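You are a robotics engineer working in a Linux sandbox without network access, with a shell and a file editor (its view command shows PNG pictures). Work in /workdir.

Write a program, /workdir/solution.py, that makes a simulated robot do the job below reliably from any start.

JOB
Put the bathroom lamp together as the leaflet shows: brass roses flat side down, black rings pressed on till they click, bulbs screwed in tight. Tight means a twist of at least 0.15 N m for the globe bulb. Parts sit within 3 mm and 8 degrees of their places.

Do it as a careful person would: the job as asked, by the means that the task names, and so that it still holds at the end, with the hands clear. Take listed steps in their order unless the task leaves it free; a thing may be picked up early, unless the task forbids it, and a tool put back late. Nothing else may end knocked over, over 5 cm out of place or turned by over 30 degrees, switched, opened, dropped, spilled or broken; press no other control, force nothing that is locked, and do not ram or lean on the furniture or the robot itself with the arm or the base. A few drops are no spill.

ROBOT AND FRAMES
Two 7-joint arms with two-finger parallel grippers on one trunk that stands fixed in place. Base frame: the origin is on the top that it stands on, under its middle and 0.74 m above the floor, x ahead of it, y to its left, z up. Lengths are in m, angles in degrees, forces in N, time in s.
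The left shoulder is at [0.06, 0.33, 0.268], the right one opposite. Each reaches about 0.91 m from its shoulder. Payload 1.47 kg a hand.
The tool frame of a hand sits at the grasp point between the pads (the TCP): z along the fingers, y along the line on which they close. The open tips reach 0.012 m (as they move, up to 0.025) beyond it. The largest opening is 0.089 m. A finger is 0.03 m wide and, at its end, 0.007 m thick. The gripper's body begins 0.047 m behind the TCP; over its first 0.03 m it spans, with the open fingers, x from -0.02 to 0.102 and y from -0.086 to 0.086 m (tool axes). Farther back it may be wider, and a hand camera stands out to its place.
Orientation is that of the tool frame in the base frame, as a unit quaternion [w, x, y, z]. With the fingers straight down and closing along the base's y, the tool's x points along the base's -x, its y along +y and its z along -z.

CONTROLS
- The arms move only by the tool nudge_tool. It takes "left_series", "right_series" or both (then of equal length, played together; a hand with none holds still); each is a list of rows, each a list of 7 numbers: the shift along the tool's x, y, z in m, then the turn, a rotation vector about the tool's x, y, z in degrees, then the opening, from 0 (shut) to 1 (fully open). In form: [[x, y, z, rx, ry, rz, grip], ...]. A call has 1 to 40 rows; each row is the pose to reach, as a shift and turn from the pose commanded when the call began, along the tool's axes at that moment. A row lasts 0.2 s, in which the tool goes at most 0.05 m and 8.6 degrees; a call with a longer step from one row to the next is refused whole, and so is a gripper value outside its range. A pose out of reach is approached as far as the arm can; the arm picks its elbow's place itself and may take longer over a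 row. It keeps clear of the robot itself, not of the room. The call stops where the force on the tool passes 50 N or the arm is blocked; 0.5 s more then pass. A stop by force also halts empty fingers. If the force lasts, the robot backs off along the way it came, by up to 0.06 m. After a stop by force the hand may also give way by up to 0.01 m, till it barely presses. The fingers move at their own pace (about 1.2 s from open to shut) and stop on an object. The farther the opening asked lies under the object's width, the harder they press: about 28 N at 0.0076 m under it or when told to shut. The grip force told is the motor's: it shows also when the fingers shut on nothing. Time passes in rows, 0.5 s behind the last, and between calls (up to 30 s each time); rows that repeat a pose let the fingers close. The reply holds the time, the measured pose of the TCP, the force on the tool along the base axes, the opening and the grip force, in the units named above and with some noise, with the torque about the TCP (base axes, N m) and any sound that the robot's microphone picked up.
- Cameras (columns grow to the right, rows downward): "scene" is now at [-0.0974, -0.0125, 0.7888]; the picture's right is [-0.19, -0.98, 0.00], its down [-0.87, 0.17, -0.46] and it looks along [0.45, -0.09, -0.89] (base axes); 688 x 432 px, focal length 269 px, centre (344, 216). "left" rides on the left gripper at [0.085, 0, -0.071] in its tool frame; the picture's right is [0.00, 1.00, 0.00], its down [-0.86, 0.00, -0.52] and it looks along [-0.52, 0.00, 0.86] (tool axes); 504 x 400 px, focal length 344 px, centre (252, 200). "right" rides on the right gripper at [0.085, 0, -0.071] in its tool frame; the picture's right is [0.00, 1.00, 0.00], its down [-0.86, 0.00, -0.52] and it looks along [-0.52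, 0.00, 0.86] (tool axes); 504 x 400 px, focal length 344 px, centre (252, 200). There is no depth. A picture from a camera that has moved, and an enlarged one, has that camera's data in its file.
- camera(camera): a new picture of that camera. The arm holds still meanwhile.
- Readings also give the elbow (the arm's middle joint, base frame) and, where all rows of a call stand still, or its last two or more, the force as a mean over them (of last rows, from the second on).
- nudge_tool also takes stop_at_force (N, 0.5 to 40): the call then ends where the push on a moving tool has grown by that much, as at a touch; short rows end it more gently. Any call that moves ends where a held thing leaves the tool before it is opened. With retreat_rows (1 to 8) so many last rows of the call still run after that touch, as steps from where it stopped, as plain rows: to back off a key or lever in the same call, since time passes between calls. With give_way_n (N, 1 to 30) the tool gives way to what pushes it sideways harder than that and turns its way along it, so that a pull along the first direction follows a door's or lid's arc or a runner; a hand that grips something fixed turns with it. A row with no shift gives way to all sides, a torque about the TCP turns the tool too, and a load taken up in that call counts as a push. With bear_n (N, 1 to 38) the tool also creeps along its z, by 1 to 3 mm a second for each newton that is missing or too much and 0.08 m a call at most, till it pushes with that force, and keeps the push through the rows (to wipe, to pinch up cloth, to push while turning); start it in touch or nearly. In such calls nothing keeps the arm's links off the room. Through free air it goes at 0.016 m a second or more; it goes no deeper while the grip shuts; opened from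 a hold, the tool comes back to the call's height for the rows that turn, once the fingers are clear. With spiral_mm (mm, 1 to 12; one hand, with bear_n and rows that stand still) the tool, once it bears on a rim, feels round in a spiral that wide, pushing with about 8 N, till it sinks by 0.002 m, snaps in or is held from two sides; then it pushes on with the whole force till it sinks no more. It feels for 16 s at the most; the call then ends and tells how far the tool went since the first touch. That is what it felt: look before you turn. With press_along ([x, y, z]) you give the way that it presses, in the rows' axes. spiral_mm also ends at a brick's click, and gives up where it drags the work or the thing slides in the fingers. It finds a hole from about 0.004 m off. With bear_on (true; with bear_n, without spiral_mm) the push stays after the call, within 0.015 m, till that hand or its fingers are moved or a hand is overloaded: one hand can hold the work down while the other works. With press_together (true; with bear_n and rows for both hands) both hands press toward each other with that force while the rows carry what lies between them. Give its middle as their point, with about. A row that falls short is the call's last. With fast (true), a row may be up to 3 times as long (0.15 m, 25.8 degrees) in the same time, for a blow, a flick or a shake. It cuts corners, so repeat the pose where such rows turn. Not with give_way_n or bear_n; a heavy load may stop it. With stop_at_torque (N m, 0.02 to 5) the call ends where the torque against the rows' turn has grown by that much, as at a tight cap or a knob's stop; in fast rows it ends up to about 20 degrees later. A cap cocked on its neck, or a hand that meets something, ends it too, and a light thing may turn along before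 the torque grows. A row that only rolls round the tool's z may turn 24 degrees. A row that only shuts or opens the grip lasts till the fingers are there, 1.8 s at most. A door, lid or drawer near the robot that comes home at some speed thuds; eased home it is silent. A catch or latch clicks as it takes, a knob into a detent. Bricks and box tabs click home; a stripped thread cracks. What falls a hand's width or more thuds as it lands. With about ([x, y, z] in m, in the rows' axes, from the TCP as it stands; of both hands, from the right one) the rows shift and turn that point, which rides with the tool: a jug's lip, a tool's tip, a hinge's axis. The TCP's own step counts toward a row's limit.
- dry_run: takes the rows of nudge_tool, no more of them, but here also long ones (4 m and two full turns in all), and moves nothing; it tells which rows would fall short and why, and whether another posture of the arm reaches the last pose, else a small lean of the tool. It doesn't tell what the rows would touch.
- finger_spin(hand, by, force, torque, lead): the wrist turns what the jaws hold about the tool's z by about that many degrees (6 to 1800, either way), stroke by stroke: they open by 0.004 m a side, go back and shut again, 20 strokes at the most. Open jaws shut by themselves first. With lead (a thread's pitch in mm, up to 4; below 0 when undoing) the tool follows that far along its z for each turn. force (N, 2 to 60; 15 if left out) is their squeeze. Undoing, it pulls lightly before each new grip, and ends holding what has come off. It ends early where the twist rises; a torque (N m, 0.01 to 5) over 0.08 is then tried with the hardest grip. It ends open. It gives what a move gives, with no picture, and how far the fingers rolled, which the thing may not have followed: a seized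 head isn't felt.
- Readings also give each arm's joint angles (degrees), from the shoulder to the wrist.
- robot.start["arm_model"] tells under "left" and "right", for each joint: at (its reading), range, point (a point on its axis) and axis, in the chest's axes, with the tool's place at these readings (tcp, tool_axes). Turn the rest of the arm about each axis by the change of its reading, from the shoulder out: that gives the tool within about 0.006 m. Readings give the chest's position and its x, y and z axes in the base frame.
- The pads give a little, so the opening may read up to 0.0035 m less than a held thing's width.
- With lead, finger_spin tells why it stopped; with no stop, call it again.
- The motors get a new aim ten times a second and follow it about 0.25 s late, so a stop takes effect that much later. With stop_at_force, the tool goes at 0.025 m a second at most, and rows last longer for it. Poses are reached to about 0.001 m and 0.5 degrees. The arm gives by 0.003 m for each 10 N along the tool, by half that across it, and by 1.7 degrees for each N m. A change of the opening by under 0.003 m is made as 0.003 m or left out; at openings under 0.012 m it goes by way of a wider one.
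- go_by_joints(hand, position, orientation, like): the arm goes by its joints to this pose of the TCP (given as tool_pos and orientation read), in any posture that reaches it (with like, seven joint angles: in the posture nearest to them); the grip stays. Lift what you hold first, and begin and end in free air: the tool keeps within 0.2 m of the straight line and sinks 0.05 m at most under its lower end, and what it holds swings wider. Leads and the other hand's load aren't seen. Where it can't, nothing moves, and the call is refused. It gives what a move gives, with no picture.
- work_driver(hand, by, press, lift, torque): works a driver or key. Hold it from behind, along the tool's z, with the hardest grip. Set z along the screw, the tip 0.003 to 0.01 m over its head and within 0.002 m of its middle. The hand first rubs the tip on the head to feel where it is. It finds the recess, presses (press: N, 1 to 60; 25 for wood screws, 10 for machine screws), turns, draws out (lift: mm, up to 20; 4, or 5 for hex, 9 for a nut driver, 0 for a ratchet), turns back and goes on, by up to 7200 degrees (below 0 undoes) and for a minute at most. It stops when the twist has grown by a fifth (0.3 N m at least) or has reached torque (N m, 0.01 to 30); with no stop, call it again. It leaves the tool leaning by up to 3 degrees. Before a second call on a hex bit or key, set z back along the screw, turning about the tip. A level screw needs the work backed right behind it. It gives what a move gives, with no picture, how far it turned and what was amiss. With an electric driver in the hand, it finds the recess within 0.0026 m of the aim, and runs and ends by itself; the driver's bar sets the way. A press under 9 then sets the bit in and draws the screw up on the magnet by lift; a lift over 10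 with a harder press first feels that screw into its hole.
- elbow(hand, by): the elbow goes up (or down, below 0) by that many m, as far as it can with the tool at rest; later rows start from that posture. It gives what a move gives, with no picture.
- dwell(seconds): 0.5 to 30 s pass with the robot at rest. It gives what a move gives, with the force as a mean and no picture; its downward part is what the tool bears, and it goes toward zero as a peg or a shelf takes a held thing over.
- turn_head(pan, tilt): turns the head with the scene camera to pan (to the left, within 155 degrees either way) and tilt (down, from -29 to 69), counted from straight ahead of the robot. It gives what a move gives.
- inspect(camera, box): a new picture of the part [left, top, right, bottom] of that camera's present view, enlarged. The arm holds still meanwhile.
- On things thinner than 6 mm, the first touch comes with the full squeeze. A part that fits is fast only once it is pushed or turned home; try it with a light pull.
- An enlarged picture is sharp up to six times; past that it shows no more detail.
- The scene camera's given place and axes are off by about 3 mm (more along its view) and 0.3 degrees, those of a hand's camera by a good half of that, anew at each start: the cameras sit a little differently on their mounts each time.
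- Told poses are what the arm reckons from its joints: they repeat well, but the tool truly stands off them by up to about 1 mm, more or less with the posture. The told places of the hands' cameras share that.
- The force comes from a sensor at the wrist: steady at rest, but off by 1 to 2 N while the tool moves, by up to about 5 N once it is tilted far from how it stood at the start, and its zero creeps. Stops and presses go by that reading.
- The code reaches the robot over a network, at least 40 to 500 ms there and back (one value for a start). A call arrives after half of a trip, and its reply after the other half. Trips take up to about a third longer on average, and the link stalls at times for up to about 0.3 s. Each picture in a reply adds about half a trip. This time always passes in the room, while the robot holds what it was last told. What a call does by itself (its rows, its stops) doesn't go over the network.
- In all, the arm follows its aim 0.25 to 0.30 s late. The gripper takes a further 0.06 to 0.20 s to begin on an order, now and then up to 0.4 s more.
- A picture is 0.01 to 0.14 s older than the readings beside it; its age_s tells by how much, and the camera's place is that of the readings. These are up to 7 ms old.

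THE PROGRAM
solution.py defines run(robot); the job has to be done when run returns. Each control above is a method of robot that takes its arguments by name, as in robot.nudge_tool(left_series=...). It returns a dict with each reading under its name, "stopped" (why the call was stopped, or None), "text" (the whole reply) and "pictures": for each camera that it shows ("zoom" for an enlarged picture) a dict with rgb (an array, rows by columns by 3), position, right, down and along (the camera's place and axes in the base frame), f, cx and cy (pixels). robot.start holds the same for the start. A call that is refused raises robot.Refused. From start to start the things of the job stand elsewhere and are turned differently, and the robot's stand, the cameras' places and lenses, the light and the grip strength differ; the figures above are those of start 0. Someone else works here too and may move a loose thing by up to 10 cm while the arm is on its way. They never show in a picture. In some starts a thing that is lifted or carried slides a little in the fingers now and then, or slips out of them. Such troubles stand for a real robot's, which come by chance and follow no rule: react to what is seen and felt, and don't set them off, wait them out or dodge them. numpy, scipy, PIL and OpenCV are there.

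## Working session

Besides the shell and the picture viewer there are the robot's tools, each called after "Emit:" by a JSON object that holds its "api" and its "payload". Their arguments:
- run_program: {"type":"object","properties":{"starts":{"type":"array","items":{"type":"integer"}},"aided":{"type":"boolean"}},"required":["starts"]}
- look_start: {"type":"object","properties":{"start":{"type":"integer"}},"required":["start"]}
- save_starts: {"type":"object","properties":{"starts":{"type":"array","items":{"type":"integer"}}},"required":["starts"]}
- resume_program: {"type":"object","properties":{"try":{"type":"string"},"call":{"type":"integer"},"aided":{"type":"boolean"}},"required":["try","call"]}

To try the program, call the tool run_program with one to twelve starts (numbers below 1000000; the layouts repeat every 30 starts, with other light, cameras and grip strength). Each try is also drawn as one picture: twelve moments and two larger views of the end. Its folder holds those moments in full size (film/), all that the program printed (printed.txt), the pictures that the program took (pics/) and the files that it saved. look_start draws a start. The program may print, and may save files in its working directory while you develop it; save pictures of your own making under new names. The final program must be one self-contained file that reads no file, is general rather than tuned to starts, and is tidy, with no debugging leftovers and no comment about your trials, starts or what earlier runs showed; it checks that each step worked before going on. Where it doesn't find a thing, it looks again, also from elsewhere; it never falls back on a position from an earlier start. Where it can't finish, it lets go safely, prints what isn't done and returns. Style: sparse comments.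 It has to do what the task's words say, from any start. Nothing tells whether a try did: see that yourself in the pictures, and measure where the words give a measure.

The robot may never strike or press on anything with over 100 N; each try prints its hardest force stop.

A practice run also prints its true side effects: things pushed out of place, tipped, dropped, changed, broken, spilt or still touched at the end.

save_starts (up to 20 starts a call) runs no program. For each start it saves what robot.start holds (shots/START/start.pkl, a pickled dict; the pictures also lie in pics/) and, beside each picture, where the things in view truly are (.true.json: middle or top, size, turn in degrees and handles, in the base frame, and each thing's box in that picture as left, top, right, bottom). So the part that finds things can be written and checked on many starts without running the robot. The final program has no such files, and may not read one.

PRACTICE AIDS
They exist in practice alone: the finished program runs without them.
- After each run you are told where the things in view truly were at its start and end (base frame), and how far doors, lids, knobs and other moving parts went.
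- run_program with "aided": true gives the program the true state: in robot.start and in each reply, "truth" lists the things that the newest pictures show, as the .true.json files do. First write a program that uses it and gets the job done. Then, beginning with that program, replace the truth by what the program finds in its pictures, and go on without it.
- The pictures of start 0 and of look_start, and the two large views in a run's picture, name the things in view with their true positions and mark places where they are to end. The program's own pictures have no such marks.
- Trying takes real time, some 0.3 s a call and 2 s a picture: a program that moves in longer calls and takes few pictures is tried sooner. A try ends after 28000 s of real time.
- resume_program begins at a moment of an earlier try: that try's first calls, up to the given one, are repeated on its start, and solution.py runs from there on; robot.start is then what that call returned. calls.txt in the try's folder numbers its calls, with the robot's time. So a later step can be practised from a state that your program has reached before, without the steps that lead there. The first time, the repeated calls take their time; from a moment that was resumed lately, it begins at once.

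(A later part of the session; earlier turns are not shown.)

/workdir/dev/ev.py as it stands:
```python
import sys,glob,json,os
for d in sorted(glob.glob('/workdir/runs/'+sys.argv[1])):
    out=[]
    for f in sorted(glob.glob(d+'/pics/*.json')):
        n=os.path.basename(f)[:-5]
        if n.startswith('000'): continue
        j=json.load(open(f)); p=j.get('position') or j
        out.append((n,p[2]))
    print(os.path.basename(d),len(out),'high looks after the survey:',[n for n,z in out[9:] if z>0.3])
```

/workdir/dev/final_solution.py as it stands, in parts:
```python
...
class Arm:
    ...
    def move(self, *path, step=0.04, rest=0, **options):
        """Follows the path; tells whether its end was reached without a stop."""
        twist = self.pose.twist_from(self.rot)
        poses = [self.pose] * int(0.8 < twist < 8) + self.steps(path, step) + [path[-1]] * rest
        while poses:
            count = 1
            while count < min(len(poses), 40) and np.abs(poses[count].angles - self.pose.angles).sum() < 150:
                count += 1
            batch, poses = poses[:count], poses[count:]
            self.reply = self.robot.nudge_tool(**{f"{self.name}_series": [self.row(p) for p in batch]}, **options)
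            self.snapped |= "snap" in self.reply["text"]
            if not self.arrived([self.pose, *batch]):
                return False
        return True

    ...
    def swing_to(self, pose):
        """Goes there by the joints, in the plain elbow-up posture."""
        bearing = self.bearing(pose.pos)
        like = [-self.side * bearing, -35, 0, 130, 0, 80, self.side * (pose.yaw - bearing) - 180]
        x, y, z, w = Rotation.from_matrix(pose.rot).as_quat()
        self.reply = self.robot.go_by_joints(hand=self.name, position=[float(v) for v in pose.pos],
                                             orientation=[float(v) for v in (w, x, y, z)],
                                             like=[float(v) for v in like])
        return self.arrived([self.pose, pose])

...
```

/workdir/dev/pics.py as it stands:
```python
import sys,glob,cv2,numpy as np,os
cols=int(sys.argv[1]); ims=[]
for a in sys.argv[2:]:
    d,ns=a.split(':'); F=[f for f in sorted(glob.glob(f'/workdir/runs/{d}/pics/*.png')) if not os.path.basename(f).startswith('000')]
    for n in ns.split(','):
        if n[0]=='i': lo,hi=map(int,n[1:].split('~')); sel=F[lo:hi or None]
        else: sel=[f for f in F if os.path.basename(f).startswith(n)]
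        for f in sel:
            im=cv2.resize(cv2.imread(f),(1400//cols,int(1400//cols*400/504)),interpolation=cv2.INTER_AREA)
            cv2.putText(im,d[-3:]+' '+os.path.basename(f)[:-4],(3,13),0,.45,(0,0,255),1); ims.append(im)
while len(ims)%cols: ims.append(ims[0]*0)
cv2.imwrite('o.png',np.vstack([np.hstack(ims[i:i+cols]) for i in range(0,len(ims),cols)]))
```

```bash
cd /workdir/dev; python3 ev.py '043_*'; for d in ../runs/043_*; do echo $d "printed: [$(cat $d/printed.txt)]" spins $(grep -c finger_spin $d/calls.txt); done; python3 pics.py 8 043_start300:i9~17 043_start320:i9~25 043_start324:i9~17; md5sum ../solution.py
```

```text
043_start300 53 high looks after the survey: ['160_left']
043_start303 50 high looks after the survey: []
043_start307 49 high looks after the survey: []
043_start320 51 high looks after the survey: ['098_left']
043_start324 52 high looks after the survey: ['228_right']
043_start328 51 high looks after the survey: ['197_right']
../runs/043_start300 printed: [] spins 8
../runs/043_start303 printed: [] spins 6
../runs/043_start307 printed: [] spins 6
../runs/043_start320 printed: [] spins 6
../runs/043_start324 printed: [] spins 6
../runs/043_start328 printed: [] spins 6
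1f1de5c2ae1852bad12348962d59d6e2  ../solution.py
```

View /workdir/dev/o.png

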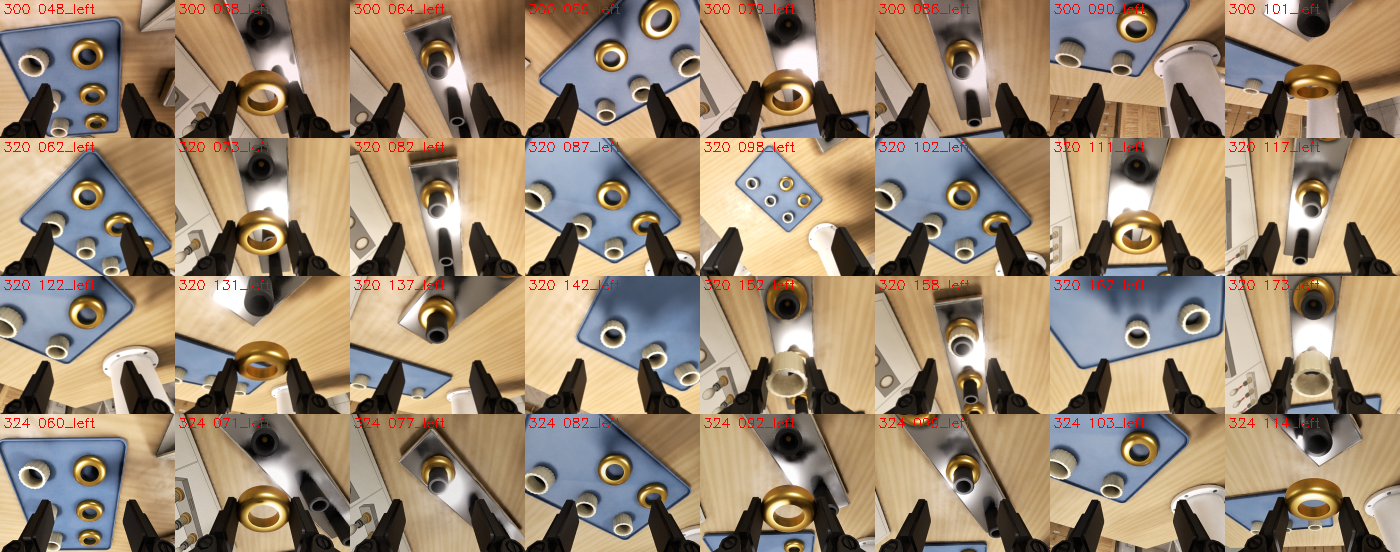

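```bash
cd /workdir/dev; cat > around.py <<'EOF'
import sys,glob,os
for a in sys.argv[1:]:
    d,n=a.split(':'); F=[os.path.basename(f)[:3] for f in sorted(glob.glob(f'/workdir/runs/{d}/pics/*.png')) if not os.path.basename(f).startswith('000')]
    i=F.index(n); print(f'{d}:i{i-2}~{i+4}',end=' ')
EOF
python3 pics.py 6 $(python3 around.py 043_start300:160 043_start324:228 043_start328:197) 043_start300:i-12~0; for d in 038_start103 038_start105 043_start300 043_start320 043_start324 043_start328; do echo -n "$d "; awk '{print $4}' ../runs/$d/calls.txt | grep -v dry_run | sed 's/nudge_tool/n/;s/camera/C/;s/finger_spin/S/;s/go_by_joints/J/;s/elbow/e/' | tr -d '\n'; echo; done
```

```text
038_start103 nnJCJCnnCnnCnCnnCnennCnCnnCnnCnnnnnnCnCnnnnnnCnnnnCnnCnnnnnnCnnnnCnnCnnnnnenCnnnnCnnCnnnnnenCnnnnCnnCnnnnnnCnnnnCnnCnnnnnnCnnnnCnCnnenCnnnnnnCnnnnCnnnnnnnnnnCnnCnnnnnnCnnnnCnnnnnnnCnnCnnnnnenCnnnnCnnnnnnnnnCnnCnnnnnnCnnSSnCnCnnnnnenCnnnnCnnSSnCnCnnnnnenCnnnnCnnSSnCne
038_start105 nnJCJCnnCnnCnCnnCnennCnCnnCnnCnnnnnenCnnnnCnnCnnnnnnCnnnnCnnCnnnnnnnCnCnnnnnnCnnnnCnnCnnnnnnCnnnnCnnCnnnnnenCnnnnCnnCnnnnnenCnnnnCnnnCnnnnnenCnnnnCnnnnnnnnnCnnCnnnnnenCnnnnCnnnnnnnnCnnCnnnnnenCnnnnCnnnnnnnnCnnCnnnnnnCnnSSnCnCnnnnnenCnnSSnCnCnnnnnenCnnnnCnnSSnCne
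043_start300 nnJCJCnnCnnCnCnnCnennCnCnnCnnCnnnnnnCnnnnCnnCnnnnnnCnnnnCnnCnnnnnenCnnnnCnnCnnnnnnCnnnnCnnCnnnnnnCnnnnCnnCnnnnnnCnCnnnnnnCnnnnCnCnnenCnnnnnnCnnnnCnnnnnnnnCnnCnnnnnnCnnnnCnnnnnnnnCnnCnnnnnenCnnnnCnnnnnnnnnCnnCnnnnnnCnnSSnCnnSSnCnCnnnnnenCnnSSnCnCnnnnnnCnnnnCnnSSnCne
043_start320 nnJCJCnnCnnCnCnnCnennCnCnnCnnCnnnnnenCnnnnnnCnnCnnnnnnnCnCnnnnnnCnnnnCnnCnnnnnnCnnnnCnnCnnnnnenCnnnnCnnCnnnnnenCnnnnnnnnCnnCnnnnnnCnnnnCnnenCnnnnnnCnnnnCnnnnnnnnnCnnCnnnnnnCnnnnCnnnnnnnnnCnnCnnnnnenCnnnnCnnnnnnnnCnnCnnnnnnCnnSSnCnCnnnnnenCnnSSnCnCnnnnnenCnnnnCnnSSnCne
043_start324 nnJCJCnnCnnCnCnnCnennCnCnnCnnCnnnnnenCnnnnCnnCnnnnnnCnnnnCnnCnnnnnenCnnnnCnnCnnnnnenCnnnnCnnCnnnnnenCnnnnCnnCnnnnnenCnnnnCnnnCnnnnnenCnnnnCnnnnnnnnCnnCnnnnnnCnCnnnnnenCnnnnCnnnnnnnnnCnnCnnnnnenCnnnnCnnnnnnnnCnnCnnnnnnCnnSSnCnCnCnnnnnnCnnSSnCnCnnnnnenCnnnnCnnSSnCne
043_start328 nnJCJCnnCnnCnCnnCnennCnCnnCnnCnnnnnnCnnnnCnnCnnnnnnCnnnnCnnCnCnnnnnnCnnnnCnnCnnnnnnCnnnnCnnCnnnnnnCnnnnCnnCnnnnnnCnnnnCnnenCnnnnCnCnnnnnnCnnnnCnnnnnnnnCnnCnnnnnnCnnnnCnnnnnnnnCnnCnnnnnnCnnnnCnnnnnnnnCnnCnnnnnnCnnSSnCnCnnnnnenCnnSSnCnCnnnnnenCnnSSnCne
```

View /workdir/dev/o.png

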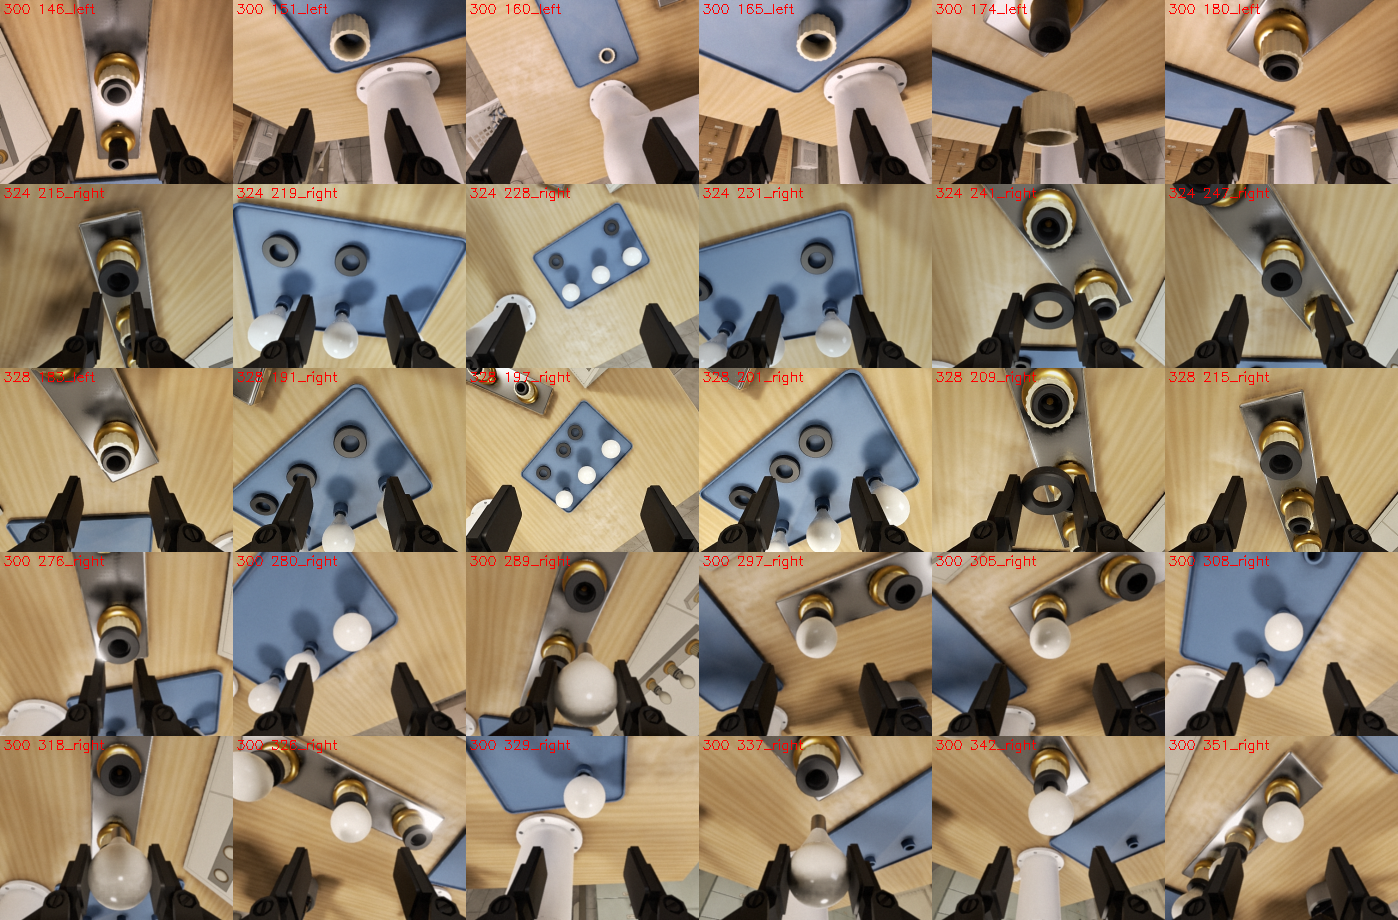

